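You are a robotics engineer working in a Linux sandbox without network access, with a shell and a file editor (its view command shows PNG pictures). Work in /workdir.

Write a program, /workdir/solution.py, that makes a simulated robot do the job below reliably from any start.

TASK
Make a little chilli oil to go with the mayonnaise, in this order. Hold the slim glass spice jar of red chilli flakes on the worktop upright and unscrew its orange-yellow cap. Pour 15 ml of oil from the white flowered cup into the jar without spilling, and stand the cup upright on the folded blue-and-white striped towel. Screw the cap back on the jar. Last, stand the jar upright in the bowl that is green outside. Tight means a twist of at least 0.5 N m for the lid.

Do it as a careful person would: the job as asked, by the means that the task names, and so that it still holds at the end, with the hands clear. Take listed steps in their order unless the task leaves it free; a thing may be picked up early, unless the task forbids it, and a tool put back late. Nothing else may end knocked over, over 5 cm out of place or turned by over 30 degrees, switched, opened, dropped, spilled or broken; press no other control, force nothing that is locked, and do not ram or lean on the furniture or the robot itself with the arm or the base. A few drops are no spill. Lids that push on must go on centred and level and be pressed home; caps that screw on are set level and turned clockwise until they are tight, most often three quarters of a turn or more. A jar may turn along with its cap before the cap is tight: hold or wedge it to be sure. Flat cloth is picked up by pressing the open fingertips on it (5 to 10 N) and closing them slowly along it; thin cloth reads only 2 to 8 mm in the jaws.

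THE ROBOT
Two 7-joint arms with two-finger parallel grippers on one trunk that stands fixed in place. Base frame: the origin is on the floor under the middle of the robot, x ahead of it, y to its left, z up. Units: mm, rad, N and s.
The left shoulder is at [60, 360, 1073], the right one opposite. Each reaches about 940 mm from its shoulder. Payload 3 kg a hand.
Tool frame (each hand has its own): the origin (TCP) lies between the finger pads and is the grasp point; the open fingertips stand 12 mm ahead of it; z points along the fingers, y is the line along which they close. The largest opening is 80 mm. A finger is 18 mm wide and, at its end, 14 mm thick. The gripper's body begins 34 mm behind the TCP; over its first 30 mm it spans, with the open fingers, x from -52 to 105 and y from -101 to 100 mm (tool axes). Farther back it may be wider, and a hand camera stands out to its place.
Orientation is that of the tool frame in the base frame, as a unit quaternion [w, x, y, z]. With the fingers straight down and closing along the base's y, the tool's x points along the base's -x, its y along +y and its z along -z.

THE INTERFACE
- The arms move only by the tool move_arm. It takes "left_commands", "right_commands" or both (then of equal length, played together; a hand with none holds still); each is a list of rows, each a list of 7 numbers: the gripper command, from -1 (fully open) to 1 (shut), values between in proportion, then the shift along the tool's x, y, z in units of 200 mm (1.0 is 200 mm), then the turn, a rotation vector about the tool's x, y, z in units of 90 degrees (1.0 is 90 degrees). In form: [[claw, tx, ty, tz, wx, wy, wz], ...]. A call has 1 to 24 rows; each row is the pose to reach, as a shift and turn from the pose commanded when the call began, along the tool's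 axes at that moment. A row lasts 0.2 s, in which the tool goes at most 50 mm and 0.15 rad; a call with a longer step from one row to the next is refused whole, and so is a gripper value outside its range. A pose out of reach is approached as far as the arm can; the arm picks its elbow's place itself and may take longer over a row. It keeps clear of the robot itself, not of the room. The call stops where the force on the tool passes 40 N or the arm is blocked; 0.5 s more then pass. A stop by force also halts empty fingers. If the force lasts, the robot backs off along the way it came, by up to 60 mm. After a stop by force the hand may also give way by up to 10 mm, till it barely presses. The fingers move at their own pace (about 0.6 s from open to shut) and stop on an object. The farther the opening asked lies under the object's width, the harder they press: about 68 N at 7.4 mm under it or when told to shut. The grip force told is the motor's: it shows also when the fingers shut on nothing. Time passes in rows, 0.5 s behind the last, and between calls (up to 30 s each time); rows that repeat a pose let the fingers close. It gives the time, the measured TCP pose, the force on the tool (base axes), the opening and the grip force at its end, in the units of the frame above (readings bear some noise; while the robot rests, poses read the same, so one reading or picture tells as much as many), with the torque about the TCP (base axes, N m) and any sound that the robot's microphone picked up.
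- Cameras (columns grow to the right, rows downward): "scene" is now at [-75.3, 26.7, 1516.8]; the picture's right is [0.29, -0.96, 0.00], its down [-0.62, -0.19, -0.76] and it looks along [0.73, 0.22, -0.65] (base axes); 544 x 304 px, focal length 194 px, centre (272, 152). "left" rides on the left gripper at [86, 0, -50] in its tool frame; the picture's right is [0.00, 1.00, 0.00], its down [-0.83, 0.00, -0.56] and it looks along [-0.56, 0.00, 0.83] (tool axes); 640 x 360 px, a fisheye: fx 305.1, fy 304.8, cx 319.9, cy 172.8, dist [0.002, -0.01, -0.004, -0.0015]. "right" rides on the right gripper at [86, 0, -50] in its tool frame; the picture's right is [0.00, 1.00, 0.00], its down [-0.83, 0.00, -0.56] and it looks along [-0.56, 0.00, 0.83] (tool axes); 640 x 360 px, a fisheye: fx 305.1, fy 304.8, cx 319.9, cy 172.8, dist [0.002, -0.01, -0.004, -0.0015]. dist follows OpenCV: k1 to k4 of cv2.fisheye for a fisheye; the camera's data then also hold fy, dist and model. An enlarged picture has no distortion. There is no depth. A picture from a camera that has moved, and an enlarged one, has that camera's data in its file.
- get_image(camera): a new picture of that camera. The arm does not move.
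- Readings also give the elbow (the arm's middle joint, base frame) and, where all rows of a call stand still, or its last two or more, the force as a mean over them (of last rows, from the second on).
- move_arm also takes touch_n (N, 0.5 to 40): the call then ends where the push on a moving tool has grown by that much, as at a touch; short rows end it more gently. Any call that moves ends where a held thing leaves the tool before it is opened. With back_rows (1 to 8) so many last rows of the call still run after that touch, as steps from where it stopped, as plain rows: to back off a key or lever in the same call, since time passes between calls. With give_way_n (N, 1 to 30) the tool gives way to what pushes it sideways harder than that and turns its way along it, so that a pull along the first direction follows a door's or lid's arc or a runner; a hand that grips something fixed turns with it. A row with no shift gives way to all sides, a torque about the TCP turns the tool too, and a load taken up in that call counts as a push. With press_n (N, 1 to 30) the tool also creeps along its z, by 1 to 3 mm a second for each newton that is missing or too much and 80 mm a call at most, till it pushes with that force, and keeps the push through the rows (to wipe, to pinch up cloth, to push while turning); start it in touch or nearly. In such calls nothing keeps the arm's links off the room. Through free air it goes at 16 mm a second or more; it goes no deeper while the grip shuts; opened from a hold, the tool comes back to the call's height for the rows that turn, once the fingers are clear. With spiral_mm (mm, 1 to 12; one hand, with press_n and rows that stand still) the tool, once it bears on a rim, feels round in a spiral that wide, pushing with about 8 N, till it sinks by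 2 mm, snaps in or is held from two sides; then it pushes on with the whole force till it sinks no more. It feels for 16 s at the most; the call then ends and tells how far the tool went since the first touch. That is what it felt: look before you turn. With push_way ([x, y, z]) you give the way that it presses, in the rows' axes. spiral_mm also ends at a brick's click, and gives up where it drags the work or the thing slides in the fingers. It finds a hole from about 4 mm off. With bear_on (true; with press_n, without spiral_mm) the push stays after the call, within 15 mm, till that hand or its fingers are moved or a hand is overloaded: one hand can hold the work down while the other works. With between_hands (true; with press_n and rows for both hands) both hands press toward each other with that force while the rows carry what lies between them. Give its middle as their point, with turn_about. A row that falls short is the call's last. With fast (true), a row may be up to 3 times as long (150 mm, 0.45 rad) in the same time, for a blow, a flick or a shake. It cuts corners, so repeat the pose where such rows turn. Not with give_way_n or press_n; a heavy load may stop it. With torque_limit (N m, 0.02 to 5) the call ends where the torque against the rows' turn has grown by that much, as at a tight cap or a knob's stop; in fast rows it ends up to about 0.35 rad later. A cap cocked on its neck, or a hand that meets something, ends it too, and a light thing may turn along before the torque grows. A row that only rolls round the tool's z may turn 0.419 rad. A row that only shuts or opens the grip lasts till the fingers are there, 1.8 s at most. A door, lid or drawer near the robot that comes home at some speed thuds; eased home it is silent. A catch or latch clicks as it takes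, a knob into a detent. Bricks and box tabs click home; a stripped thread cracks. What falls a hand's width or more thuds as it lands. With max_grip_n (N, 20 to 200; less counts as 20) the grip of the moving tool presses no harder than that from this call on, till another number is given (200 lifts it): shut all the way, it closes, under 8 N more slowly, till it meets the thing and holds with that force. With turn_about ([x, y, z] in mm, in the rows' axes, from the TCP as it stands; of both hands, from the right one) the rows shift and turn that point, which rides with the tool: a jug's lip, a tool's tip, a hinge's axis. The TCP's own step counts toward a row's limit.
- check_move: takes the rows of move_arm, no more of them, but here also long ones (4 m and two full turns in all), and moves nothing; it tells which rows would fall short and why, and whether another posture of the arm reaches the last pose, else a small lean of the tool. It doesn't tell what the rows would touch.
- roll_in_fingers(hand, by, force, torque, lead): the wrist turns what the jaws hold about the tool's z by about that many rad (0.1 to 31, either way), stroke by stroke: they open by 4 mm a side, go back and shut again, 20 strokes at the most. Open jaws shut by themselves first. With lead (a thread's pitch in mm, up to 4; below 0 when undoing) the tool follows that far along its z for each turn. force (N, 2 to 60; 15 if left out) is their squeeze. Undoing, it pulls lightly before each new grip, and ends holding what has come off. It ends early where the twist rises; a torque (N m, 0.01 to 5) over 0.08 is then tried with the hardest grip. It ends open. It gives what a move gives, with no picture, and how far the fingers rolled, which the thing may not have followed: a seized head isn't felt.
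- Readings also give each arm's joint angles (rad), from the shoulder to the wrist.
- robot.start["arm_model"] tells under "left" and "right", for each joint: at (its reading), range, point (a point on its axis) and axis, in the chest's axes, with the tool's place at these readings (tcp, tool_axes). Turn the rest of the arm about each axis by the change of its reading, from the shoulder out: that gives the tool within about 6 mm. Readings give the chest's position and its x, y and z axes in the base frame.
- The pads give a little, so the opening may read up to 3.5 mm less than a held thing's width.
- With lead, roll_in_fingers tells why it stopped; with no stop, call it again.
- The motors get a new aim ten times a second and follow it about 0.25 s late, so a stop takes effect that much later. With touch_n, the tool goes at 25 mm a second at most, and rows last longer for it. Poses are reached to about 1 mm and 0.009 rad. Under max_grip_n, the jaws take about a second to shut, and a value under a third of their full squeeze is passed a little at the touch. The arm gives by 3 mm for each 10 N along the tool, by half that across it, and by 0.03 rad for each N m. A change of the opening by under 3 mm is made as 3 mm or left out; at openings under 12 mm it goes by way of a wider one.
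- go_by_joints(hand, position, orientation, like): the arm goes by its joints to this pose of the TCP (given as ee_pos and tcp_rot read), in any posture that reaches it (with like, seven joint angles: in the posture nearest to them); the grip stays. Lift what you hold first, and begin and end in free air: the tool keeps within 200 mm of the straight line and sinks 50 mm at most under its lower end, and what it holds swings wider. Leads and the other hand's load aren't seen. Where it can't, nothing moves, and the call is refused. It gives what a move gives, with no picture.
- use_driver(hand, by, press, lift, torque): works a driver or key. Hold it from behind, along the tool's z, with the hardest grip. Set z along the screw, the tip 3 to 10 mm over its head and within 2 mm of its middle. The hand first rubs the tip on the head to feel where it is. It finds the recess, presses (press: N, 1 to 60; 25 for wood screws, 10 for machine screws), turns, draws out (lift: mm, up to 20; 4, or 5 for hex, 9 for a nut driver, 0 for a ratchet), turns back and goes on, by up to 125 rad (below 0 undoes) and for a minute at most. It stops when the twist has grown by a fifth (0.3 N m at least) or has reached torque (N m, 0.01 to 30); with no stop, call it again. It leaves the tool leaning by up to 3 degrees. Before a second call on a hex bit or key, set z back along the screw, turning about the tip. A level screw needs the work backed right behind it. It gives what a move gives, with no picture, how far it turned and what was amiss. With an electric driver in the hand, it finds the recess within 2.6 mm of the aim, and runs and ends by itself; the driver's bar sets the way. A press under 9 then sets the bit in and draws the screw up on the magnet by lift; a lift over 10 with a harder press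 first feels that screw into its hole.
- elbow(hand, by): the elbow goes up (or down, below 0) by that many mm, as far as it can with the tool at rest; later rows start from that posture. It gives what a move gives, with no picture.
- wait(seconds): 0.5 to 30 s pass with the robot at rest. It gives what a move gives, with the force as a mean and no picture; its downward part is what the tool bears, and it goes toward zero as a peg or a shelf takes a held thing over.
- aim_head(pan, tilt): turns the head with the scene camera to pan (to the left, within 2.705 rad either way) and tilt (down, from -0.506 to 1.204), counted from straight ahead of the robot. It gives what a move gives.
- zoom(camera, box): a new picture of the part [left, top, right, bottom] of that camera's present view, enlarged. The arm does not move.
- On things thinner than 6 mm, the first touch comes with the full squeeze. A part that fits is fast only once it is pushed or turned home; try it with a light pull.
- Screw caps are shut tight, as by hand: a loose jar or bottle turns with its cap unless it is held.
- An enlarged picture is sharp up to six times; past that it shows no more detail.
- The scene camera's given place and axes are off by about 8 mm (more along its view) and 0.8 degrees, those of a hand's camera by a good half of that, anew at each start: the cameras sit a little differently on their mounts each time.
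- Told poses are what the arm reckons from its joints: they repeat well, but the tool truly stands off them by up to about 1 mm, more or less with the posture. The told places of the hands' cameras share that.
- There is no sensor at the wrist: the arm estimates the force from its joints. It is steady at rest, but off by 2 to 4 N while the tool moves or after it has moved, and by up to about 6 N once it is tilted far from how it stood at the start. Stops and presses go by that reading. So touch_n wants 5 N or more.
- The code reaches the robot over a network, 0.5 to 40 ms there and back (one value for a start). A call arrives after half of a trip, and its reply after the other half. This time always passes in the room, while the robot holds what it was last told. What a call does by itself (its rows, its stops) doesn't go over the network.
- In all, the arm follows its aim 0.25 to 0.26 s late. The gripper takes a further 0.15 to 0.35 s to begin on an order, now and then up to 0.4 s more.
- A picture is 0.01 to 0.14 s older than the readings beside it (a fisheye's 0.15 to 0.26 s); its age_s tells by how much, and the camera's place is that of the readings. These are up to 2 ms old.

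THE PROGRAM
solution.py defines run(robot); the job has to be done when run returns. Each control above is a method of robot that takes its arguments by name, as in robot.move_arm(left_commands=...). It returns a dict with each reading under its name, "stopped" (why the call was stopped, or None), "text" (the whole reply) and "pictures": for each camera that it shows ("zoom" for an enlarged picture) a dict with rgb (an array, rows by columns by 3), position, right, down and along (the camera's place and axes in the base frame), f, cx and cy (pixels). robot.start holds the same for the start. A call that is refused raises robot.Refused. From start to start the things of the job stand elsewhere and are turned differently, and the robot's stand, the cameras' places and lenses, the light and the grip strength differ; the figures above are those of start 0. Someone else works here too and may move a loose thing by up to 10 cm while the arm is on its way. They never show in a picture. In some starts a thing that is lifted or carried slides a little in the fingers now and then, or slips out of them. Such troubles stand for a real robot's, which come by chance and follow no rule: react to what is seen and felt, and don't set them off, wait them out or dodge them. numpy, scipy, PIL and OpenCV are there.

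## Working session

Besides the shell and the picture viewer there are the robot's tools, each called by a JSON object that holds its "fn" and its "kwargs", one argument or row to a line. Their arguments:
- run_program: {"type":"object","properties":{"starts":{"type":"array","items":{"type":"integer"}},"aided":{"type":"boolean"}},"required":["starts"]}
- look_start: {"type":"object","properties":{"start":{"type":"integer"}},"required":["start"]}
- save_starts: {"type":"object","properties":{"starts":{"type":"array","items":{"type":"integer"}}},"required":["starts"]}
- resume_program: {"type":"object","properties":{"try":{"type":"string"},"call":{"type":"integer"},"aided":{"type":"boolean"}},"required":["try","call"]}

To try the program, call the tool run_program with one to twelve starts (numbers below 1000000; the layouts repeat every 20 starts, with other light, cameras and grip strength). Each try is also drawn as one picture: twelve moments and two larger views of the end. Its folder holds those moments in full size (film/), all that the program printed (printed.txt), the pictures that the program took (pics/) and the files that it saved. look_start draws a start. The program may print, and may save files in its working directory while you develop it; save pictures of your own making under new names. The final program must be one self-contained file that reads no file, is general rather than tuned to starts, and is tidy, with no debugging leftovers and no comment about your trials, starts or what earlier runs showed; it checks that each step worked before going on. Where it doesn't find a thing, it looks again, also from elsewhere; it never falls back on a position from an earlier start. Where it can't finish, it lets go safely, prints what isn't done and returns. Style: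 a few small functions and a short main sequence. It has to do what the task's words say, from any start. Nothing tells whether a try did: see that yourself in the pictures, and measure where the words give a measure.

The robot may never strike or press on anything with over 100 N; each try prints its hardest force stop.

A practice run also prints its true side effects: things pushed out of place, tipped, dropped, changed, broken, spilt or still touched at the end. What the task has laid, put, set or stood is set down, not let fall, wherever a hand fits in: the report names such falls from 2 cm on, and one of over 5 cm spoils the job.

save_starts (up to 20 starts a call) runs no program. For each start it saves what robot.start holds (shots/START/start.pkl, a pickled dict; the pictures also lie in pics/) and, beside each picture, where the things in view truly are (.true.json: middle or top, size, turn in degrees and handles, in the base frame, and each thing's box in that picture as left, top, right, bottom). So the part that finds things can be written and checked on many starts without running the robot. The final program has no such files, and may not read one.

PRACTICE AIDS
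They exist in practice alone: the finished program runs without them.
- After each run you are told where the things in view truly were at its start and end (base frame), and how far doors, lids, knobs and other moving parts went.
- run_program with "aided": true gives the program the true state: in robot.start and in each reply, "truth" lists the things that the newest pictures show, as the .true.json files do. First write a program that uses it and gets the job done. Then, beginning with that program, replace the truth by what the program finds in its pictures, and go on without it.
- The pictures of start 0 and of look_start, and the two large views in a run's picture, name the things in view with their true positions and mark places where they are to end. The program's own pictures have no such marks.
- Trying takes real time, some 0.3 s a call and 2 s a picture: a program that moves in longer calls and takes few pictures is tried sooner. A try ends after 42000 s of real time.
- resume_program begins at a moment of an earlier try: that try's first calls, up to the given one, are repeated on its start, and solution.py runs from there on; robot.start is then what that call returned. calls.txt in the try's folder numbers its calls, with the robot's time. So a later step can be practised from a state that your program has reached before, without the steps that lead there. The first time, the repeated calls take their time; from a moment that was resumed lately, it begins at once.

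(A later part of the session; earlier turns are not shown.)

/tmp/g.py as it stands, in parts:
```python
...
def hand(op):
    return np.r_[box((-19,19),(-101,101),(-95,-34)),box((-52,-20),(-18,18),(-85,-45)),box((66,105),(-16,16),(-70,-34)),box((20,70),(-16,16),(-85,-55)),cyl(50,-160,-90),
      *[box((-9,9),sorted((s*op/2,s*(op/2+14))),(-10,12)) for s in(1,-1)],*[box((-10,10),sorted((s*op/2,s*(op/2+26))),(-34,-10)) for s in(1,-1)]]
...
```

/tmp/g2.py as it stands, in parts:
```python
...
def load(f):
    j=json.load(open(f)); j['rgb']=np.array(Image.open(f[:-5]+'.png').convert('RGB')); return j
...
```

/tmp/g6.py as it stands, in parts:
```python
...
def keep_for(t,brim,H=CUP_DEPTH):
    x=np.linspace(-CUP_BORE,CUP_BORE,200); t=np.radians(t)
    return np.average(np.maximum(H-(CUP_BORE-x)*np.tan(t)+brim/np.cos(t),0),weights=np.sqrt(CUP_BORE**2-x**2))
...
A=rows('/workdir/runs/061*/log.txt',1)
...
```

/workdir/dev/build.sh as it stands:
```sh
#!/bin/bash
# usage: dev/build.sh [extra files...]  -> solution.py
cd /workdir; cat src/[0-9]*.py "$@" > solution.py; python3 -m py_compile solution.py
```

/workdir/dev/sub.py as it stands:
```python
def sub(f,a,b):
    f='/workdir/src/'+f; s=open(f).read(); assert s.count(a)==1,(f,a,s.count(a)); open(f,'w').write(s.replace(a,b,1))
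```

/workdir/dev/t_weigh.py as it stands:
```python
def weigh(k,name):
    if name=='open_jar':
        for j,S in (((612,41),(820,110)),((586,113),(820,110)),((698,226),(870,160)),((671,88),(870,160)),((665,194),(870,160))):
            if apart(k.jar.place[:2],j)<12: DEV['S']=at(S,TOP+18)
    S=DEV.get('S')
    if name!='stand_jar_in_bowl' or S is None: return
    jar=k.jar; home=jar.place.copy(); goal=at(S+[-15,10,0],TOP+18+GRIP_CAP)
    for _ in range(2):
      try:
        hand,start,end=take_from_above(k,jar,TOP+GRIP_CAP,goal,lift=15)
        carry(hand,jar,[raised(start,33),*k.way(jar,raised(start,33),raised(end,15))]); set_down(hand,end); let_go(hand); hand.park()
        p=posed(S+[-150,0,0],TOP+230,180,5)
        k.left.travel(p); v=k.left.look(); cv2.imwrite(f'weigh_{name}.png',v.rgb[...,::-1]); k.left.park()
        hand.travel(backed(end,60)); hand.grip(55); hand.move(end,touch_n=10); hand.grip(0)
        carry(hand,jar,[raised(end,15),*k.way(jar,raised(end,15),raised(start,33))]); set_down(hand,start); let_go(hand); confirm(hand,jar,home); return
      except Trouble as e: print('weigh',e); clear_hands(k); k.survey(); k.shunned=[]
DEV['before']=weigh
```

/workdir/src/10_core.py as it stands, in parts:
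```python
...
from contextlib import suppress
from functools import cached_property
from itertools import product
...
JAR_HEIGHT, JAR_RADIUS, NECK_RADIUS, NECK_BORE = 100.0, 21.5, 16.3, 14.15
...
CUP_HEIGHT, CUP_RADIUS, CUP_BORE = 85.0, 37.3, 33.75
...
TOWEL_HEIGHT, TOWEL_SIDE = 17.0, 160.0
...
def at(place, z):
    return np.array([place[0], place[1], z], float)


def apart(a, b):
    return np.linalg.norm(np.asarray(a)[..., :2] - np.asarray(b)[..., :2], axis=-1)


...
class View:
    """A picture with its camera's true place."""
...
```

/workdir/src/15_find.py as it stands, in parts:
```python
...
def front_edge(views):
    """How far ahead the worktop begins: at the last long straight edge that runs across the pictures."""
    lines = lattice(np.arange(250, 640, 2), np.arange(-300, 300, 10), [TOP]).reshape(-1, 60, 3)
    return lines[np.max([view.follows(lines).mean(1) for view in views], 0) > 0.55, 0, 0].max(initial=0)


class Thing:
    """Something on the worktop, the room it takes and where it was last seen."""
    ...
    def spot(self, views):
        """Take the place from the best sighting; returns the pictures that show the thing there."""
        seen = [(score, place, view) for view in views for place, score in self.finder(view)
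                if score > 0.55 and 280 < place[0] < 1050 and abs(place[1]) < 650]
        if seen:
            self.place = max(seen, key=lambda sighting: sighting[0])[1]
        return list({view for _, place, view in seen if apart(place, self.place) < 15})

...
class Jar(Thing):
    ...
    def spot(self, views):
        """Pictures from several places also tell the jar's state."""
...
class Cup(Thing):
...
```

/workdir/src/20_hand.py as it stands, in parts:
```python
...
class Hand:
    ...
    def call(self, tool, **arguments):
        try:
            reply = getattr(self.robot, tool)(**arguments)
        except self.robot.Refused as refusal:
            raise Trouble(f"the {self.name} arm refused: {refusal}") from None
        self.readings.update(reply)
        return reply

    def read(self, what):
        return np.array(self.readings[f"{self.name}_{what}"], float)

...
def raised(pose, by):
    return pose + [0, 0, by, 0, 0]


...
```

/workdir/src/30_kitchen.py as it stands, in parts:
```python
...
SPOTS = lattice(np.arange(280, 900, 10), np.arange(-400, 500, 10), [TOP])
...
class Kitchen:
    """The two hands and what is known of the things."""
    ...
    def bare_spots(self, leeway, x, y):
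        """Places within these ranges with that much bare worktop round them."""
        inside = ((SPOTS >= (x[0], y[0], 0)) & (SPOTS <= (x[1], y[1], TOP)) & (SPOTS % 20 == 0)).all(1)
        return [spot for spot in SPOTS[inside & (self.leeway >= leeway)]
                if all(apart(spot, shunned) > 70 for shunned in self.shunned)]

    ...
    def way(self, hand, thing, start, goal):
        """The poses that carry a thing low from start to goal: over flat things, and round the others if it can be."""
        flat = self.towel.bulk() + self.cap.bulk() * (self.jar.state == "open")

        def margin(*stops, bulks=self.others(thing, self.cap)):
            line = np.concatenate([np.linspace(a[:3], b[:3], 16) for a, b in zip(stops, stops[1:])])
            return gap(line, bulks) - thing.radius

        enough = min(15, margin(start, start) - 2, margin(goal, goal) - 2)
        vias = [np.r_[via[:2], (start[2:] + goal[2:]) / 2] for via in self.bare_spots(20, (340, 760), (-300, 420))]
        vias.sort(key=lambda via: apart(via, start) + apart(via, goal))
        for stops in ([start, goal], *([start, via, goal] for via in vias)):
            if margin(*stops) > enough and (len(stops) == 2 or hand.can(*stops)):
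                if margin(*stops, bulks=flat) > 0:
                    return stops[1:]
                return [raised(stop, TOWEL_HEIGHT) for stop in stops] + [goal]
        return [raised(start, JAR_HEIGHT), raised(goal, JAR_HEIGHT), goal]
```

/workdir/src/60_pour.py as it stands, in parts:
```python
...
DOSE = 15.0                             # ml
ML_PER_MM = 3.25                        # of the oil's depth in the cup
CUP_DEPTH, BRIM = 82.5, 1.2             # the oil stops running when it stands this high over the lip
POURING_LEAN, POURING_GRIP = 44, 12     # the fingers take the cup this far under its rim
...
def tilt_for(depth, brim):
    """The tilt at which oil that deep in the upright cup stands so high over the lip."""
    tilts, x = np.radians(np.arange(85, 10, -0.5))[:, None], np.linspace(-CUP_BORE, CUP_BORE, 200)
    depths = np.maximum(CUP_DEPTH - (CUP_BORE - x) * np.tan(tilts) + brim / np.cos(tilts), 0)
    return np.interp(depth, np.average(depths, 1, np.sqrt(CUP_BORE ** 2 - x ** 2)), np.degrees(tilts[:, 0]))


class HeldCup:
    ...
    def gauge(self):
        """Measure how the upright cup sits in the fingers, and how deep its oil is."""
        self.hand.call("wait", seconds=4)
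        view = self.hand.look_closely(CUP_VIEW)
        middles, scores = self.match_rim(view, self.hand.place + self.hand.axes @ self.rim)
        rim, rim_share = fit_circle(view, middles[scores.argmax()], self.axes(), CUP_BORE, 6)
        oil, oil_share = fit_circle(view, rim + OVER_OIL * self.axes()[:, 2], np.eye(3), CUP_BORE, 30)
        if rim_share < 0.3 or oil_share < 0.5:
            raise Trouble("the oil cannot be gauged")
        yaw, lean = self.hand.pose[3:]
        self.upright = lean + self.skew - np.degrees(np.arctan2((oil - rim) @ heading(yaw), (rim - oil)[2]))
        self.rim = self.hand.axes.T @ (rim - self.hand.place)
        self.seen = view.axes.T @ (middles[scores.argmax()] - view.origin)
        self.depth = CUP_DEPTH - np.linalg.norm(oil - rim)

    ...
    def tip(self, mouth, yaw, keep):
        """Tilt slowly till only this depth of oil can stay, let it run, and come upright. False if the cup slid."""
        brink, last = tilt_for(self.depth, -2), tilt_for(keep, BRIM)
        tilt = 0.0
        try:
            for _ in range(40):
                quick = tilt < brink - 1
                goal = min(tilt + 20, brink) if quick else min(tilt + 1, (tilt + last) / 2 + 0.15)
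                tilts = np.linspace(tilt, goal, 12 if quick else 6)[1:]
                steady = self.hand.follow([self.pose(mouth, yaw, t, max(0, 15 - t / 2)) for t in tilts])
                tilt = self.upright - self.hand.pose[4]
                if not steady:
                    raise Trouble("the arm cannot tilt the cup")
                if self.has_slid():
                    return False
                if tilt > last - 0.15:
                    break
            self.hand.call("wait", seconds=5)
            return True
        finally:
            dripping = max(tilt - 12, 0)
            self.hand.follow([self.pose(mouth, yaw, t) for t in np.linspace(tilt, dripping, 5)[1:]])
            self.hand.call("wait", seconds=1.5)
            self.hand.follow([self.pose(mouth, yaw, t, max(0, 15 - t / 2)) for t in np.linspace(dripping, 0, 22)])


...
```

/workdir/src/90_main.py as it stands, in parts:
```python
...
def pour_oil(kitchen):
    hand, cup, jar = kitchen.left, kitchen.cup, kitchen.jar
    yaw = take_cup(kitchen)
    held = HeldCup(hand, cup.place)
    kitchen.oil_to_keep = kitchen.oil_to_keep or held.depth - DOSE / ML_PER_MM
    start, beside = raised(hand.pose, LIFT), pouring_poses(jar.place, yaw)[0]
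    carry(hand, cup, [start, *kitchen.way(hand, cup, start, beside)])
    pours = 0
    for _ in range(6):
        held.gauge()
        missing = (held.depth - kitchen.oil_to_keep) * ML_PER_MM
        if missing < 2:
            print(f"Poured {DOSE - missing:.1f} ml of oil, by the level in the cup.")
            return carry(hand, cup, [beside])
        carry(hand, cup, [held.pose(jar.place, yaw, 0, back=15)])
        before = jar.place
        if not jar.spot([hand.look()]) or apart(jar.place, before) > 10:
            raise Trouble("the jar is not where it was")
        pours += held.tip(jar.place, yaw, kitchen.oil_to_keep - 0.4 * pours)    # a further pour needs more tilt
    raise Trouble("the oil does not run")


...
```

```bash
cd /workdir; for r in 058_start194 060_start206 060_start207 060_start208; do echo == $r; grep -B2 -A2 -E " carry/_[^[]*\[ *[-0-9.]+ +[-0-9.]+ +(109|11)[0-9.]+ .*op 7[2-6]" runs/$r/log.txt | grep -v "gauge\|view" | cut -c1-90 | head -12; grep "view" runs/$r/log.txt | sed -n 12p | cut -c1-220; done; cat >> /tmp/g6.py <<'E'
print('joint')
for H in (70,74,78,82.5,86,90):
    f=lambda b:np.mean((Y[:,1]+H-82.5-[keep_for(t,b,H) for t in Y[:,0]])**2); r=minimize_scalar(f); print(H,r.x,np.sqrt(r.fun))
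E
python3 /tmp/g6.py | tail -7
```

```text
== 058_start194
193.6 l carry/_leant/_sounds [ 638.6 -219.7  998.2  258.    44.2] op 74.1 F [-0.4 -0.9 -2.
196.5 l carry/_leant/_sounds [ 637.1 -219.4 1097.8  257.8   44.2] op 74.1 F [-0.6 -0.1 -1.
201.8 l carry/_leant/_sounds [ 727.2   38.3 1100.7  238.2   43.9] op 74.1 F [-0.7 -2.  -2.
204.0 l carry/_leant/_sounds [ 740.    76.9 1098.7  235.1   44. ] op 74.1 F [-1.2 -1.3 -3.
204.8 l carry/_leant/_sounds [ 739.9   76.9 1098.7  235.1   44. ] op 74.1 F [-1.  -1.1 -3.
206.2 l persist/pour_oil/carry/_leant/_sounds [ 739.9   76.9 1098.7  235.1   44. ] op 74.1
207.5 l clear_hands/_leant/_sounds [ 739.6   77.3 1099.   235.1   43.7] op 74.1 F [-1.1 -2
--
272.3 l carry/_leant/_sounds [ 637.7 -220.4  997.6  257.8   43.8] op 74.1 F [-1.3 -0.3 -3.
275.2 l carry/_leant/_sounds [ 637.  -220.9 1097.8  257.8   43.9] op 74.1 F [-0.2 -0.9 -2.
280.5 l carry/_leant/_sounds [ 727.1   37.9 1099.4  238.    44. ] op 74.1 F [-0.1 -1.2 -2.
282.4 l carry/_leant/_sounds [ 738.5   77.6 1097.5  235.    43.5] op 74.1 F [ 0.  -0.9 -2.
  view 11 {'cap': array([542., -80., 909.]), 'cap_rot': (27.0, 0), 'jar': array([676., -17., 950.]), 'jar_rot': (-9.0, 0), 'cup': array([ 638.3, -219.5,  943. ])}
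== 060_start206
612.6 l carry/_leant/_sounds [ 460.3  -59.4 1000.1   60.    44.3] op 73.8 F [-0.1  0.3 -2.
===== stand_cup_on_towel
615.6 l carry/_leant/_sounds [ 460.8  -59.5 1100.3   60.    44.3] op 73.8 F [ 0.5 -0.4 -1.
621.0 l carry/_leant/_sounds [ 476.9  213.7 1097.9   82.8   44.2] op 73.8 F [-0.7 -2.2 -2.
623.5 l carry/_leant/_sounds [ 481.8  299.4 1098.1   89.8   44.2] op 73.8 F [-0.8 -0.7 -0.
626.1 l carry/_leant/_sounds [ 481.9  301.1 1014.3   89.8   44.3] op 73.8 F [-1.6 -0.1 -1.
  view 11 {'cap': array([619., -60., 909.]), 'cap_rot': (16.0, 0), 'jar': array([518.,  40., 950.]), 'jar_rot': (-8.0, 0), 'cup': array([ 540.7, -195.5,  943. ])}
== 060_start207
228.1 l carry/_leant/_sounds [513.4   2.7 998.2 236.   44. ] op 73.7 F [ 1.4 -0.5 -2.2] Mz
231.1 l carry/_leant/_sounds [ 513.9    2.1 1098.2  236.    44.1] op 73.7 F [ 0.1 -0.4 -3.
235.8 l carry/_leant/_sounds [ 725.1   15.9 1099.6  235.2   44.1] op 73.7 F [ 1.5 -1.5 -2.
238.7 l carry/_leant/_sounds [725.5  15.2 999.8 235.2  44.1] op 73.7 F [ 1.6 -1.  -2.2] Mz
  view 11 {'cap': array([ 662., -218.,  909.]), 'cap_rot': (43.0, 0), 'jar': array([661., -78., 950.]), 'jar_rot': (25.0, 0), 'cup': array([513.1,   2.8, 943. ])}
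== 060_start208
535.5 l carry/_leant/_sounds [501.6 -58.7 998.8  60.3  43.9] op 73.8 F [ 1.6  1.2 -1.4] Mz
===== stand_cup_on_towel
539.2 l carry/_leant/_sounds [ 501.5  -57.6 1099.1   60.2   43.4] op 73.8 F [ 2.1 -0.8 -1.
544.5 l carry/_leant/_sounds [ 579.8  205.9 1099.6   60.3   43.8] op 73.8 F [ 1.1  0.7 -1.
548.9 l carry/_leant/_sounds [ 636.5  390.3 1098.7   60.3   43.8] op 73.8 F [ 0.8 -0.3 -2.
551.4 l carry/_leant/_sounds [ 636.5  390.9 1015.    60.2   44.1] op 73.8 F [ 1.1  0.4 -1.
  view 11 {'cap': array([ 562., -100.,  909.]), 'cap_rot': (37.0, 0), 'jar': array([559.,  42., 950.]), 'jar_rot': (20.0, 0), 'cup': array([ 736.4, -117.3,  943. ])}
joint
70 -5.626434770942467 0.9876222024296438
74 -2.4760555727859472 0.6090535386393073
78 -0.25416880169925826 0.3323361670995576
82.5 1.614687928718596 0.3253912770682627
86 2.762029363846497 0.5314723981312172
90 3.8364235500455535 0.8148282407501158
```

```bash
cd /workdir && cat dev/t_resume.py; awk '{print $4}' runs/061_start207/calls.txt | uniq -c | awk '{n+=$1; if($1>6) print n-$1+1, n, $1,$2}'; grep -A12 "===== pour_oil" runs/061_start207/log.txt | grep -v view | cut -c1-175 | tail -5; grep -h "out of reach" runs/058_start194/log.txt | cut -c1-20,120-400; grep -h "^204.8\|^204.0" runs/058_start194/log.txt | cut -c1-400; python3 - <<'E'
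exec(open('/workdir/dev/ld.py').read())
S=pickle.load(open('/tmp/surveys.pkl','rb'))
def mk(d):
    v=View.__new__(View); v.__dict__.update(d); return v
print({int(s)%20:int(front_edge([mk(d) for d in V])) for s,(V,T) in S.items() if 160<=int(s)<180})
E
```

```text
def hands(robot):
    rd=dict(robot.start); rd['pictures']={n:robot.get_image(camera=n)['pictures'][n] for n in ('left','right')}
    class Rb:
        start=rd
        def __getattr__(s,n): return getattr(robot,n)
    k=Kitchen(Rb())
    for h in (k.left,k.right):
        o=h.read('opening'); h.claw=1.0 if h.read('grip_force')>10 else 1-o/40
        if o<79: h.brightest=0.0; h.lens=np.zeros(3)
    return k
17 30 14 move_arm
34 46 13 check_move
57 95 39 move_arm
100 106 7 move_arm
108 115 8 move_arm
134 365 232 check_move
503 518 16 move_arm
536 542 7 move_arm
217.6 l take/_leant/_sounds [528.2  22.1 998.9 233.8  43.9] op 80.1 F [0.9 0.1 0.1] Mz 0.01 q [ 14  16  11 113  43  69  56]   
220.0 l take/_leant/_sounds [514.2   2.9 972.5 234.   44.5] op 80.1 F [ 1.4 -1.7  0.2] Mz -0.19 q [ 16  17  12 115  45  65  55] {'touch_n': 12}  
221.6 l take_cup/take/grip/_leant/_sounds [514.2   3.  972.6 233.9  44.5] op 73.7 F [ 0.8 -1.5 -0.6] Mz -0.16 q [ 16  17  12 115  45  65  55]   
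226.1 l __init__/_myg/gauge/_leant/_sounds [514.2   3.  972.6 233.9  44.5] op 73.7 F [ 0.7 -1.4 -0.6] Mz -0.15 q [ 16  17  12 115  45  65  55] {'seconds': 4}  
  gauge depth 22.34 upright 44.96 [ 9.6 -0.2 -9.5]
204.8 l carry/_leant  14 104  79]   ['left hand out of reach, approached as far as the arm can: row 1 (row 1: the arm is stretched; short by 6.0 mm and 0.017 rad)']
204.0 l carry/_leant/_sounds [ 740.    76.9 1098.7  235.1   44. ] op 74.1 F [-1.2 -1.3 -3. ] Mz 0.01 q [  1  61  34  30  14 104  79]   
204.8 l carry/_leant/_sounds [ 739.9   76.9 1098.7  235.1   44. ] op 74.1 F [-1.  -1.1 -3. ] Mz 0.01 q [  1  61  34  30  14 104  79]   ['left hand out of reach, approached as far as the arm can: row 1 (row 1: the arm is stretched; short by 6.0 mm and 0.017 rad)']
{0: 550, 1: 304, 3: 504, 5: 502, 6: 402, 8: 506, 9: 354, 18: 552, 2: 506, 4: 550, 7: 354, 10: 354, 11: 404, 12: 504, 13: 354, 14: 404, 15: 300, 16: 502, 17: 304, 19: 308}
```

```bash
cd /workdir && cat >> /tmp/g6.py <<'E'
H=80; f=lambda b:np.mean((Y[:,1]+H-82.5-[keep_for(t,b,H) for t in Y[:,0]])**2); r=minimize_scalar(f); print(H,r.x,np.sqrt(r.fun))
print((A[:,2]-2.5-[keep_for(t,0.6,80) for t in A[:,1]]).round(2))
E
python3 /tmp/g6.py | tail -2; python3 - <<'E'
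exec(open('dev/sub.py').read())
sub('60_pour.py','''ML_PER_MM = 3.25                        # of the oil's depth in the cup
CUP_DEPTH, BRIM = 82.5, 1.2             #''','''ML_PER_MM = np.pi * CUP_BORE ** 2 / 1000
CUP_DEPTH, BRIM = 80.0, 0.6             #''')
sub('60_pour.py','''        """Measure how the upright cup sits in the fingers, and how deep its oil is."""
        self.hand.call("wait", seconds=4)''','''        """Measure how the upright cup sits in the fingers, and how deep its oil is once it has settled."""
        self.hand.call("wait", seconds=30)''')
sub('60_pour.py','tilt_for(self.depth, -2)','tilt_for(self.depth, BRIM - 3)')
sub('90_main.py','if missing < 2:','if missing < 1.5:')
sub('90_main.py','''kitchen.oil_to_keep - 0.4 * pours)    # a further pour needs more tilt''','''kitchen.oil_to_keep + 0.2 * (1 - pours))      # a little short at first''')
s=open('src/30_kitchen.py').read()
a=s.index('        enough = min(15'); b=s.index('        return [raised(start, JAR_HEIGHT)')
s=s[:a]+'''        enough = min(15, margin(start, start) - 2, margin(goal, goal) - 2)
        vias = [(*spot[:2], *(start[2:] + goal[2:]) / 2) for spot in self.bare_spots(20, (340, 800), (-300, 420))
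                if not any(spot[:2] % 40)]
        in_reach = cache(lambda via: hand.can(start, np.array(via)))
        detours = product(*([via for via in vias if margin(end, via) > enough] for end in (start, goal)))
        for detour in [(), *sorted(detours, key=lambda pair: apart([start, *pair], [*pair, goal]).sum())]:
            stops = np.array([start, *dict.fromkeys(detour), goal])
            if margin(*stops) > enough and all(map(in_reach, detour)):
                if margin(*stops, bulks=flat) > 0:
                    return list(stops[1:])
                return [*raised(stops, TOWEL_HEIGHT), goal]
'''+s[b:]
open('src/30_kitchen.py','w').write(s)
sub('10_core.py','from functools import cached_property','from functools import cache, cached_property')
s=open('dev/t_weigh.py').read().replace('k.way(jar,','k.way(hand,jar,'); open('dev/t_weigh.py','w').write(s)
E
python3 --version; cat > /tmp/wt.py <<'E'
exec(open('/workdir/dev/ld.py').read())
class H:
    n=0
    def can(s,*p): s.n+=1; return True
def test(edge,jar,cap,bowl,towel,start,goal):
    k=Kitchen.__new__(Kitchen); k.shunned=[]
    k.towel=Thing('towel',None,112,17); k.cap=Thing('cap',None,19.5,18); k.bowl=Thing('bowl',None,76,68); k.jar=Jar(); k.cup=Cup(k.towel); k.jar.state='open'
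    for t,p in ((k.jar,jar),(k.cap,cap),(k.bowl,bowl),(k.towel,towel)): t.place=at(p,1000)
    k.leeway=np.where((SPOTS[:,0]>edge+20)&(apart(SPOTS,k.towel.place)>100)&(apart(SPOTS,k.bowl.place)>100),50,0)
    h=H(); t=time.time(); w=k.way(h,k.cup,np.array(start,float),np.array(goal,float)); print([p.round().tolist() for p in w],h.n,round(time.time()-t,2))
test(404,(676,-17),(542,-80),(520,-400),(600,300),(638,-220,998,258,44),(740,77,998,235,44))
test(402,(518,40),(619,-60),(529,-480),(480,304),(460,-59,998,60,44),(480,300,998,90,44))
test(354,(661,-78),(662,-218),(488,-365),(488,344),(513,2,998,236,44),(725,15,998,235,44))
test(506,(559,42),(562,-100),(621,-418),(638,394),(501,-58,998,60,44),(636,390,998,60,44))
test(300,(595,-22),(601,-160),(412,-346),(532,314),(434,33,998,10,44),(540,-117,998,60,44))
test(300,(595,-22),(601,-160),(412,-346),(532,314),(434,133,998,10,44),(640,117,998,60,44))
E
python3 /tmp/wt.py
```

```text
80 0.6416634431326603 0.2727724443390727
[-0.23  0.08 -0.11  0.29 -0.17  0.03 -0.22  0.02 -0.48 -0.13 -0.12]
Python 3.13.15
[[800.0, -80.0, 998.0, 246.0, 44.0], [800.0, 40.0, 998.0, 246.0, 44.0], [740.0, 77.0, 998.0, 235.0, 44.0]] 2 0.05
[[460.0, -59.0, 1015.0, 60.0, 44.0], [600.0, -120.0, 1015.0, 75.0, 44.0], [640.0, 80.0, 1015.0, 75.0, 44.0], [480.0, 300.0, 1015.0, 90.0, 44.0], [480.0, 300.0, 998.0, 90.0, 44.0]] 2 0.07
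[[680.0, 40.0, 998.0, 236.0, 44.0], [725.0, 15.0, 998.0, 235.0, 44.0]] 1 0.1
[[501.0, -58.0, 1015.0, 60.0, 44.0], [560.0, -80.0, 1015.0, 60.0, 44.0], [680.0, -40.0, 1015.0, 60.0, 44.0], [636.0, 390.0, 1015.0, 60.0, 44.0], [636.0, 390.0, 998.0, 60.0, 44.0]] 2 0.03
[[434.0, 33.0, 1015.0, 10.0, 44.0], [480.0, -80.0, 1015.0, 35.0, 44.0], [540.0, -117.0, 1015.0, 60.0, 44.0], [540.0, -117.0, 998.0, 60.0, 44.0]] 1 0.06
[[640.0, 117.0, 998.0, 60.0, 44.0]] 0 0.12
```

```bash
cd /workdir && sed -i 's/self.bare_spots(20, (340, 800)/self.bare_spots(30, (340, 800)/' src/30_kitchen.py && bash dev/build.sh dev/hooks.py dev/t_weigh.py && awk 'length>120' src/*.py
```

```text
(no output)
```

{"fn": "run_program", "kwargs": {
  "starts": [221,237,227,229,233,194,206,208,212,215],
  "aided": true
}}

```text
start 221: the program ran to its end; ended at 667 s after 357 calls; force stops 0; side effects: none; picture: runs/062_start221/film.png
truly, at the start (base frame, mm): chilli flakes jar middle [612.0, 41.0, 950.0], turned -46.0 degrees; flowered cup middle [486.0, -168.0, 943.0], turned 72.0 degrees; folded tea towel middle [526.0, 390.0, 908.0], turned 119.0 degrees; dip bowl top [425.0, -448.0, 908.0], turned 28.0 degrees; blender on key middle [751.0, -402.0, 1227.0], slid to -0.0 (shut 0.0, open 2.0); blender turbo key middle [745.0, -404.0, 1203.0], slid to -0.0 (shut 0.0, open 2.0); stick blender middle [769.0, -396.0, 1171.0], turned -70.0 degrees; lid middle [612.0, 41.0, 994.0], turned -46.0 degrees; kettle lid middle [976.0, 364.0, 1115.0], turned to -0.0 degrees (shut 0.0, open 82.0); blender shaft middle [720.0, -413.0, 1000.0], turned -70.0 degrees; green bowl middle [425.0, -448.0, 934.0], turned 28.0 degrees; blending beaker middle [693.0, -423.0, 977.0],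 turned -90.0 degrees; kettle switch middle [902.0, 282.0, 938.0], turned to 0.0 degrees (shut 0.0, open 14.0)
truly, at the end (base frame, mm): chilli flakes jar middle [424.0, -450.0, 958.0], turned -95.0 degrees; flowered cup middle [519.0, 386.0, 959.0], turned 39.0 degrees; folded tea towel middle [526.0, 390.0, 908.0], turned 119.0 degrees; dip bowl top [425.0, -448.0, 908.0], turned 28.0 degrees; lid middle [424.0, -450.0, 1003.0], turned 34.0 degrees; green bowl middle [425.0, -448.0, 934.0], turned 28.0 degrees; stick blender middle [769.0, -396.0, 1171.0], turned -70.0 degrees; speed dial middle [782.0, -391.0, 1269.0], turned to 0.0 degrees (shut 0.0, open 160.0); blender shaft middle [720.0, -413.0, 1000.0], turned -70.0 degrees; blending beaker middle [693.0, -423.0, 977.0], turned -90.0 degrees
truly, parts that move: blender on key slides from 0 (shut) to 2 (open) mm: -0 at the start, -0 to -0 on the way, -0 at the end; blender turbo key slides from 0 (shut) to 2 (open) mm: -0 at the start, -0 to -0 on the way, -0 at the end; kettle lid turns from 0 (shut) to 82 (open) degrees: -0 at the start, -0 to -0 on the way, -0 at the end; kettle switch turns from 0 (shut) to 14 (open) degrees: 0 at the start, 0 to 0 on the way, 0 at the end; kitchen scale tare button slides from 0 (shut) to 2 (open) mm: -0 at the start, -0 to -0 on the way, -0 at the end; socket switch turns from -9 (shut) to 9 (open) degrees: 9 at the start, 9 to 9 on the way, 9 at the end; speed dial turns from 0 (shut) to 160 (open) degrees: 0 at the start, 0 to 0 on the way, 0 at the end; top drawer slides from 0 (shut) to 475 (open) mm: 0 at the start, 0 to 0 on the way, 0 at the end
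Poured 15.7 ml of oil, by the level in the cup.
t 667 depths [21.1, 21.18, 16.72]
All done.

start 237: the program ran to its end; ended at 708 s after 376 calls; force stops 0; side effects: none; picture: runs/062_start237/film.png
truly, at the start (base frame, mm): chilli flakes jar middle [586.0, 113.0, 950.0], turned 126.0 degrees; flowered cup middle [377.0, -58.0, 943.0], turned -76.0 degrees; folded tea towel middle [543.0, 339.0, 908.0], turned 78.0 degrees; dip bowl top [455.0, -329.0, 908.0], turned 97.0 degrees; blender turbo key middle [745.0, -404.0, 1203.0], slid to -0.0 (shut 0.0, open 2.0); lid middle [586.0, 113.0, 994.0], turned 126.0 degrees; green bowl middle [455.0, -329.0, 934.0], turned 97.0 degrees; speed dial middle [782.0, -391.0, 1269.0], turned to 0.0 degrees (shut 0.0, open 160.0); stick blender middle [769.0, -396.0, 1171.0], turned -70.0 degrees
truly, at the end (base frame, mm): chilli flakes jar middle [454.0, -331.0, 958.0], turned 67.0 degrees; flowered cup middle [552.0, 344.0, 959.0], turned -41.0 degrees; folded tea towel middle [543.0, 339.0, 908.0], turned 78.0 degrees; dip bowl top [455.0, -329.0, 908.0], turned 97.0 degrees; lid middle [454.0, -331.0, 1002.0], turned -169.0 degrees; green bowl middle [455.0, -329.0, 934.0], turned 97.0 degrees; blender turbo key middle [745.0, -404.0, 1203.0], slid to -0.0 (shut 0.0, open 2.0); blender on key middle [751.0, -402.0, 1227.0], slid to -0.0 (shut 0.0, open 2.0); stick blender middle [769.0, -396.0, 1171.0], turned -70.0 degrees; blender shaft middle [720.0, -413.0, 1000.0], turned -70.0 degrees; blending beaker middle [693.0, -422.0, 977.0], turned -90.0 degrees
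truly, parts that move: blender turbo key slides from 0 (shut) to 2 (open) mm: -0 at the start, -0 to -0 on the way, -0 at the end; speed dial turns from 0 (shut) to 160 (open) degrees: 0 at the start, 0 to 0 on the way, 0 at the end; kitchen scale tare button slides from 0 (shut) to 2 (open) mm: -0 at the start, -0 to -0 on the way, -0 at the end; socket switch turns from -9 (shut) to 9 (open) degrees: 9 at the start, 9 to 9 on the way, 9 at the end; kettle lid turns from 0 (shut) to 82 (open) degrees: -0 at the start, -0 to -0 on the way, -0 at the end; kettle switch turns from 0 (shut) to 14 (open) degrees: 0 at the start, 0 to 0 on the way, 0 at the end; top drawer slides from 0 (shut) to 475 (open) mm: 0 at the start, 0 to 0 on the way, 0 at the end; blender on key slides from 0 (shut) to 2 (open) mm: -0 at the start, -0 to -0 on the way, -0 at the end
Poured 13.7 ml of oil, by the level in the cup.
t 708 depths [20.53, 20.6, 16.7]
All done.

start 227: the program ran to its end; ended at 705 s after 373 calls; force stops 0; side effects: none; picture: runs/062_start227/film.png
truly, at the start (base frame, mm): chilli flakes jar middle [698.0, 226.0, 950.0], turned 44.0 degrees; flowered cup middle [516.0, 15.0, 943.0], turned -1.0 degrees; folded tea towel middle [488.0, 344.0, 908.0], turned -14.0 degrees; dip bowl top [488.0, -365.0, 908.0], turned -141.0 degrees; lid middle [698.0, 226.0, 994.0], turned 44.0 degrees; speed dial middle [832.0, -341.0, 1269.0], turned to 0.0 degrees (shut 0.0, open 160.0)
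truly, at the end (base frame, mm): chilli flakes jar middle [487.0, -365.0, 958.0], turned -10.0 degrees; flowered cup middle [487.0, 352.0, 959.0], turned 0.0 degrees; folded tea towel middle [488.0, 344.0, 908.0], turned -14.0 degrees; dip bowl top [488.0, -365.0, 908.0], turned -141.0 degrees; lid middle [487.0, -365.0, 1002.0], turned 110.0 degrees; green bowl middle [488.0, -365.0, 934.0], turned -141.0 degrees; blender turbo key middle [795.0, -354.0, 1203.0], slid to -0.0 (shut 0.0, open 2.0); stick blender middle [819.0, -346.0, 1171.0], turned -70.0 degrees; blender shaft middle [770.0, -363.0, 1000.0], turned -70.0 degrees; blending beaker middle [743.0, -372.0, 977.0], turned -90.0 degrees; speed dial middle [832.0, -341.0, 1269.0], turned to 0.0 degrees (shut 0.0, open 160.0)
truly, parts that move: speed dial turns from 0 (shut) to 160 (open) degrees: 0 at the start, 0 to 0 on the way, 0 at the end; kitchen scale tare button slides from 0 (shut) to 2 (open) mm: -0 at the start, -0 to -0 on the way, -0 at the end; socket switch turns from -9 (shut) to 9 (open) degrees: 9 at the start, 9 to 9 on the way, 9 at the end; kettle switch turns from 0 (shut) to 14 (open) degrees: 0 at the start, 0 to 0 on the way, 0 at the end; kettle lid turns from 0 (shut) to 82 (open) degrees: -0 at the start, -0 to -0 on the way, -0 at the end; top drawer slides from 0 (shut) to 475 (open) mm: 0 at the start, 0 to 0 on the way, 0 at the end; blender turbo key slides from 0 (shut) to 2 (open) mm: -0 at the start, -0 to -0 on the way, -0 at the end; second drawer slides from 0 (shut) to 475 (open) mm: 0 at the start, 0 to 0 on the way, 0 at the end
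Poured 14.8 ml of oil, by the level in the cup.
t 705 depths [16.71, 16.75, 12.58]
All done.

start 229: the program ran to its end; ended at 743 s after 376 calls; force stops 0; side effects: none; picture: runs/062_start229/film.png
truly, at the start (base frame, mm): chilli flakes jar middle [671.0, 88.0, 950.0], turned -118.0 degrees; flowered cup middle [462.0, 12.0, 943.0], turned 30.0 degrees; folded tea towel middle [449.0, 365.0, 908.0], turned 150.0 degrees; dip bowl top [461.0, -377.0, 908.0], turned 51.0 degrees; blender on key middle [801.0, -352.0, 1227.0], slid to -0.0 (shut 0.0, open 2.0); blender turbo key middle [795.0, -354.0, 1203.0], slid to -0.0 (shut 0.0, open 2.0); lid middle [671.0, 88.0, 994.0], turned -117.0 degrees; speed dial middle [832.0, -341.0, 1269.0], turned to 0.0 degrees (shut 0.0, open 160.0); stick blender middle [819.0, -346.0, 1171.0], turned -70.0 degrees; green bowl middle [461.0, -377.0, 934.0], turned 51.0 degrees
truly, at the end (base frame, mm): chilli flakes jar middle [460.0, -380.0, 958.0], turned -159.0 degrees; flowered cup middle [449.0, 378.0, 959.0], turned 17.0 degrees; folded tea towel middle [449.0, 365.0, 908.0], turned 150.0 degrees; dip bowl top [461.0, -377.0, 908.0], turned 50.0 degrees; lid middle [460.0, -380.0, 1003.0], turned -29.0 degrees; green bowl middle [461.0, -377.0, 934.0], turned 50.0 degrees; stick blender middle [819.0, -346.0, 1171.0], turned -70.0 degrees; blender shaft middle [770.0, -363.0, 1000.0], turned -70.0 degrees; blending beaker middle [743.0, -372.0, 977.0], turned -90.0 degrees; speed dial middle [832.0, -341.0, 1269.0], turned to 0.0 degrees (shut 0.0, open 160.0)
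truly, parts that move: blender on key slides from 0 (shut) to 2 (open) mm: -0 at the start, -0 to -0 on the way, -0 at the end; blender turbo key slides from 0 (shut) to 2 (open) mm: -0 at the start, -0 to -0 on the way, -0 at the end; speed dial turns from 0 (shut) to 160 (open) degrees: 0 at the start, 0 to 0 on the way, 0 at the end; kitchen scale tare button slides from 0 (shut) to 2 (open) mm: -0 at the start, -0 to -0 on the way, -0 at the end; socket switch turns from -9 (shut) to 9 (open) degrees: 9 at the start, 9 to 9 on the way, 9 at the end; kettle switch turns from 0 (shut) to 14 (open) degrees: 0 at the start, 0 to 0 on the way, 0 at the end; kettle lid turns from 0 (shut) to 82 (open) degrees: -0 at the start, -0 to -0 on the way, -0 at the end; top drawer slides from 0 (shut) to 475 (open) mm: 0 at the start, 0 to 0 on the way, 0 at the end
Poured 15.8 ml of oil, by the level in the cup.
t 743 depths [17.51, 17.59, 13.85, 13.09]
All done.

start 233: the program ran to its end; ended at 672 s after 360 calls; force stops 0; side effects: none; picture: runs/062_start233/film.png
truly, at the start (base frame, mm): chilli flakes jar middle [665.0, 194.0, 950.0], turned 58.0 degrees; flowered cup middle [538.0, -17.0, 943.0], turned -69.0 degrees; folded tea towel middle [458.0, 157.0, 908.0], turned -73.0 degrees; dip bowl top [484.0, -341.0, 908.0], turned 44.0 degrees; lid middle [665.0, 194.0, 994.0], turned 58.0 degrees; blender on key middle [801.0, -352.0, 1227.0], slid to -0.0 (shut 0.0, open 2.0); blender turbo key middle [795.0, -354.0, 1203.0], slid to -0.0 (shut 0.0, open 2.0); speed dial middle [832.0, -341.0, 1269.0], turned to 0.0 degrees (shut 0.0, open 160.0); stick blender middle [819.0, -346.0, 1171.0], turned -70.0 degrees; green bowl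 middle [484.0, -341.0, 934.0], turned 44.0 degrees; blender shaft middle [770.0, -363.0, 1000.0], turned -70.0 degrees; blending beaker middle [743.0, -373.0, 977.0], turned -90.0 degrees
truly, at the end (base frame, mm): chilli flakes jar middle [484.0, -342.0, 958.0], turned 19.0 degrees; flowered cup middle [469.0, 169.0, 959.0], turned -38.0 degrees; folded tea towel middle [459.0, 157.0, 908.0], turned -73.0 degrees; dip bowl top [484.0, -341.0, 908.0], turned 44.0 degrees; lid middle [484.0, -342.0, 1003.0], turned 142.0 degrees; green bowl middle [484.0, -341.0, 934.0], turned 44.0 degrees; blender turbo key middle [795.0, -354.0, 1203.0], slid to -0.0 (shut 0.0, open 2.0); stick blender middle [819.0, -346.0, 1171.0], turned -70.0 degrees; blender shaft middle [770.0, -363.0, 1000.0], turned -70.0 degrees; blending beaker middle [743.0, -373.0, 977.0], turned -90.0 degrees; speed dial middle [832.0, -341.0, 1269.0], turned to 0.0 degrees (shut 0.0, open 160.0)
truly, parts that move: blender on key slides from 0 (shut) to 2 (open) mm: -0 at the start, -0 to -0 on the way, -0 at the end; blender turbo key slides from 0 (shut) to 2 (open) mm: -0 at the start, -0 to -0 on the way, -0 at the end; speed dial turns from 0 (shut) to 160 (open) degrees: 0 at the start, 0 to 0 on the way, 0 at the end; kitchen scale tare button slides from 0 (shut) to 2 (open) mm: -0 at the start, -0 to -0 on the way, -0 at the end; socket switch turns from -9 (shut) to 9 (open) degrees: 9 at the start, 9 to 9 on the way, 9 at the end; kettle switch turns from 0 (shut) to 14 (open) degrees: 0 at the start, 0 to 0 on the way, 0 at the end; kettle lid turns from 0 (shut) to 82 (open) degrees: -0 at the start, -0 to -0 on the way, -0 at the end; top drawer slides from 0 (shut) to 475 (open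) mm: 0 at the start, 0 to 0 on the way, 0 at the end
Poured 14.1 ml of oil, by the level in the cup.
t 672 depths [23.25, 23.26, 19.31]
All done.

start 194: the program ran to its end; ended at 626 s after 328 calls; force stops 0; side effects: none; picture: runs/062_start194/film.png
truly, at the start (base frame, mm): chilli flakes jar middle [677.0, -17.0, 950.0], turned -9.0 degrees; flowered cup middle [644.0, -209.0, 943.0], turned -20.0 degrees; folded tea towel middle [522.0, 145.0, 908.0], turned 155.0 degrees; dip bowl top [555.0, -545.0, 908.0], turned 43.0 degrees; lid middle [677.0, -17.0, 994.0], turned -9.0 degrees; green bowl middle [555.0, -545.0, 934.0], turned 43.0 degrees
truly, at the end (base frame, mm): chilli flakes jar middle [553.0, -546.0, 958.0], turned -59.0 degrees; flowered cup middle [528.0, 145.0, 959.0], turned -41.0 degrees; folded tea towel middle [522.0, 145.0, 908.0], turned 155.0 degrees; dip bowl top [555.0, -545.0, 908.0], turned 43.0 degrees; lid middle [553.0, -546.0, 1003.0], turned 68.0 degrees; green bowl middle [555.0, -545.0, 934.0], turned 43.0 degrees; blender turbo key middle [845.0, -504.0, 1203.0], slid to -0.0 (shut 0.0, open 2.0); blender on key middle [851.0, -502.0, 1227.0], slid to -0.0 (shut 0.0, open 2.0)
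truly, parts that move: blender turbo key slides from 0 (shut) to 2 (open) mm: -0 at the start, -0 to -0 on the way, -0 at the end; blender on key slides from 0 (shut) to 2 (open) mm: -0 at the start, -0 to -0 on the way, -0 at the end; kitchen scale tare button slides from 0 (shut) to 2 (open) mm: -0 at the start, -0 to -0 on the way, -0 at the end; kettle switch turns from 0 (shut) to 14 (open) degrees: 0 at the start, 0 to 0 on the way, 0 at the end; socket switch turns from -9 (shut) to 9 (open) degrees: 9 at the start, 9 to 9 on the way, 9 at the end; top drawer slides from 0 (shut) to 475 (open) mm: 0 at the start, 0 to 0 on the way, 0 at the end; second drawer slides from 0 (shut) to 475 (open) mm: 0 at the start, 0 to 0 on the way, 0 at the end; kettle lid turns from 0 (shut) to 82 (open) degrees: -0 at the start, -0 to -0 on the way, -0 at the end
Poured 14.9 ml of oil, by the level in the cup.
t 626 depths [22.22, 22.31, 18.04]
All done.

start 206: the program ran to its end; ended at 632 s after 381 calls; force stops 0; side effects: none; picture: runs/062_start206/film.png
truly, at the start (base frame, mm): chilli flakes jar middle [695.0, -64.0, 950.0], turned -23.0 degrees; flowered cup middle [534.0, -206.0, 943.0], turned 160.0 degrees; folded tea towel middle [480.0, 304.0, 908.0], turned 26.0 degrees; dip bowl top [529.0, -480.0, 908.0], turned -107.0 degrees; lid middle [695.0, -64.0, 994.0], turned -23.0 degrees; blender on key middle [851.0, -502.0, 1227.0], slid to -0.0 (shut 0.0, open 2.0)
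truly, at the end (base frame, mm): chilli flakes jar middle [527.0, -480.0, 958.0], turned -64.0 degrees; flowered cup middle [492.0, 294.0, 959.0], turned -125.0 degrees; folded tea towel middle [480.0, 304.0, 908.0], turned 26.0 degrees; dip bowl top [529.0, -480.0, 908.0], turned -107.0 degrees; lid middle [527.0, -480.0, 1002.0], turned 63.0 degrees; green bowl middle [529.0, -480.0, 934.0], turned -107.0 degrees; blender turbo key middle [845.0, -504.0, 1203.0], slid to -0.0 (shut 0.0, open 2.0); blender on key middle [851.0, -502.0, 1227.0], slid to -0.0 (shut 0.0, open 2.0)
truly, parts that move: blender on key slides from 0 (shut) to 2 (open) mm: -0 at the start, -0 to -0 on the way, -0 at the end; blender turbo key slides from 0 (shut) to 2 (open) mm: -0 at the start, -0 to -0 on the way, -0 at the end; kitchen scale tare button slides from 0 (shut) to 2 (open) mm: -0 at the start, -0 to -0 on the way, -0 at the end; socket switch turns from -9 (shut) to 9 (open) degrees: 9 at the start, 9 to 9 on the way, 9 at the end; kettle switch turns from 0 (shut) to 14 (open) degrees: 0 at the start, 0 to 0 on the way, 0 at the end; top drawer slides from 0 (shut) to 475 (open) mm: 0 at the start, 0 to 0 on the way, 0 at the end; second drawer slides from 0 (shut) to 475 (open) mm: 0 at the start, 0 to 0 on the way, 0 at the end; speed dial turns from 0 (shut) to 160 (open) degrees: 0 at the start, 0 to 0 on the way, 0 at the end
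Poured 14.5 ml of oil, by the level in the cup.
t 632 depths [18.82, 18.81, 14.77]
All done.

start 208: the program ran to its end; ended at 715 s after 370 calls; force stops 0; side effects: none; picture: runs/062_start208/film.png
truly, at the start (base frame, mm): chilli flakes jar middle [775.0, 89.0, 950.0], turned 32.0 degrees; flowered cup middle [732.0, -129.0, 943.0], turned 172.0 degrees; folded tea towel middle [638.0, 394.0, 908.0], turned -8.0 degrees; dip bowl top [621.0, -418.0, 908.0], turned -179.0 degrees; green bowl middle [621.0, -418.0, 934.0], turned -179.0 degrees; lid middle [775.0, 89.0, 994.0], turned 32.0 degrees
truly, at the end (base frame, mm): chilli flakes jar middle [622.0, -420.0, 958.0], turned -25.0 degrees; flowered cup middle [640.0, 380.0, 959.0], turned -156.0 degrees; folded tea towel middle [638.0, 394.0, 908.0], turned -8.0 degrees; dip bowl top [621.0, -418.0, 908.0], turned -179.0 degrees; lid middle [622.0, -420.0, 1002.0], turned 99.0 degrees; green bowl middle [621.0, -418.0, 934.0], turned -179.0 degrees
truly, parts that move: kitchen scale tare button slides from 0 (shut) to 2 (open) mm: -0 at the start, -0 to -0 on the way, -0 at the end; kettle switch turns from 0 (shut) to 14 (open) degrees: 0 at the start, 0 to 0 on the way, 0 at the end; socket switch turns from -9 (shut) to 9 (open) degrees: 9 at the start, 9 to 9 on the way, 9 at the end; top drawer slides from 0 (shut) to 475 (open) mm: 0 at the start, 0 to 0 on the way, 0 at the end; second drawer slides from 0 (shut) to 475 (open) mm: 0 at the start, 0 to 0 on the way, 0 at the end; blender turbo key slides from 0 (shut) to 2 (open) mm: -0 at the start, -0 to -0 on the way, -0 at the end; blender on key slides from 0 (shut) to 2 (open) mm: -0 at the start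, -0 to -0 on the way, -0 at the end; speed dial turns from 0 (shut) to 160 (open) degrees: 0 at the start, 0 to 0 on the way, 0 at the end
Poured 16.2 ml of oil, by the level in the cup.
t 715 depths [18.84, 18.85, 15.08, 14.31]
All done.

start 212: the program ran to its end; ended at 697 s after 379 calls; force stops 0; side effects: none; picture: runs/062_start212/film.png
truly, at the start (base frame, mm): chilli flakes jar middle [775.0, 26.0, 950.0], turned 65.0 degrees; flowered cup middle [741.0, -227.0, 943.0], turned -96.0 degrees; folded tea towel middle [736.0, 216.0, 908.0], turned -126.0 degrees; dip bowl top [619.0, -419.0, 908.0], turned -56.0 degrees
truly, at the end (base frame, mm): chilli flakes jar middle [617.0, -421.0, 958.0], turned 13.0 degrees; flowered cup middle [733.0, 225.0, 959.0], turned -16.0 degrees; folded tea towel middle [736.0, 216.0, 908.0], turned -126.0 degrees; dip bowl top [619.0, -419.0, 908.0], turned -56.0 degrees; lid middle [617.0, -421.0, 1003.0], turned 143.0 degrees; green bowl middle [619.0, -419.0, 934.0], turned -56.0 degrees
truly, parts that move: kitchen scale tare button slides from 0 (shut) to 2 (open) mm: -0 at the start, -0 to -0 on the way, -0 at the end; socket switch turns from -9 (shut) to 9 (open) degrees: 9 at the start, 9 to 9 on the way, 9 at the end; kettle switch turns from 0 (shut) to 14 (open) degrees: 0 at the start, 0 to 0 on the way, 0 at the end; top drawer slides from 0 (shut) to 475 (open) mm: 0 at the start, 0 to 0 on the way, 0 at the end; second drawer slides from 0 (shut) to 475 (open) mm: 0 at the start, 0 to 0 on the way, 0 at the end; blender turbo key slides from 0 (shut) to 2 (open) mm: -0 at the start, -0 to -0 on the way, -0 at the end; blender on key slides from 0 (shut) to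 2 (open) mm: -0 at the start, -0 to -0 on the way, -0 at the end; speed dial turns from 0 (shut) to 160 (open) degrees: 0 at the start, 0 to 0 on the way, 0 at the end
Poured 15.3 ml of oil, by the level in the cup.
t 697 depths [17.63, 17.56, 17.58, 13.34]
All done.

start 215: the program ran to its end; ended at 627 s after 325 calls; force stops 0; side effects: none; picture: runs/062_start215/film.png
truly, at the start (base frame, mm): chilli flakes jar middle [591.0, 145.0, 950.0], turned -175.0 degrees; flowered cup middle [422.0, 34.0, 943.0], turned 94.0 degrees; folded tea towel middle [532.0, 314.0, 908.0], turned 178.0 degrees; dip bowl top [412.0, -346.0, 908.0], turned -24.0 degrees; blender on key middle [751.0, -402.0, 1227.0], slid to -0.0 (shut 0.0, open 2.0); speed dial middle [782.0, -391.0, 1269.0], turned to 0.0 degrees (shut 0.0, open 160.0); blender turbo key middle [745.0, -404.0, 1203.0], slid to -0.0 (shut 0.0, open 2.0); lid middle [591.0, 145.0, 994.0], turned -175.0 degrees; stick blender middle [769.0, -396.0, 1171.0], turned -70.0 degrees; blender shaft middle [720.0, -413.0, 1000.0], turned -70.0 degrees; green bowl middle [412.0, -346.0, 934.0], turned -24.0 degrees
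truly, at the end (base frame, mm): chilli flakes jar middle [411.0, -348.0, 958.0], turned 142.0 degrees; flowered cup middle [523.0, 305.0, 959.0], turned 139.0 degrees; folded tea towel middle [532.0, 314.0, 908.0], turned 178.0 degrees; dip bowl top [412.0, -346.0, 908.0], turned -24.0 degrees; lid middle [411.0, -348.0, 1002.0], turned -90.0 degrees; green bowl middle [412.0, -346.0, 934.0], turned -24.0 degrees; blender turbo key middle [745.0, -404.0, 1203.0], slid to -0.0 (shut 0.0, open 2.0); blender on key middle [751.0, -402.0, 1227.0], slid to -0.0 (shut 0.0, open 2.0); stick blender middle [769.0, -396.0, 1171.0], turned -70.0 degrees; blender shaft middle [720.0, -413.0, 1000.0], turned -70.0 degrees; speed dial middle [782.0, -391.0, 1269.0], turned to 0.0 degrees (shut 0.0, open 160.0); blending beaker middle [693.0, -423.0, 977.0], turned -90.0 degrees
truly, parts that move: blender on key slides from 0 (shut) to 2 (open) mm: -0 at the start, -0 to -0 on the way, -0 at the end; speed dial turns from 0 (shut) to 160 (open) degrees: 0 at the start, 0 to 0 on the way, 0 at the end; blender turbo key slides from 0 (shut) to 2 (open) mm: -0 at the start, -0 to -0 on the way, -0 at the end; kitchen scale tare button slides from 0 (shut) to 2 (open) mm: -0 at the start, -0 to -0 on the way, -0 at the end; socket switch turns from -9 (shut) to 9 (open) degrees: 9 at the start, 9 to 9 on the way, 9 at the end; kettle lid turns from 0 (shut) to 82 (open) degrees: -0 at the start, -0 to -0 on the way, -0 at the end; kettle switch turns from 0 (shut) to 14 (open) degrees: 0 at the start, 0 to 0 on the way, 0 at the end; top drawer slides from 0 (shut) to 475 (open) mm: 0 at the start, 0 to 0 on the way, 0 at the end
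Poured 14.8 ml of oil, by the level in the cup.
t 627 depths [23.33, 23.36, 19.19]
All done.
```

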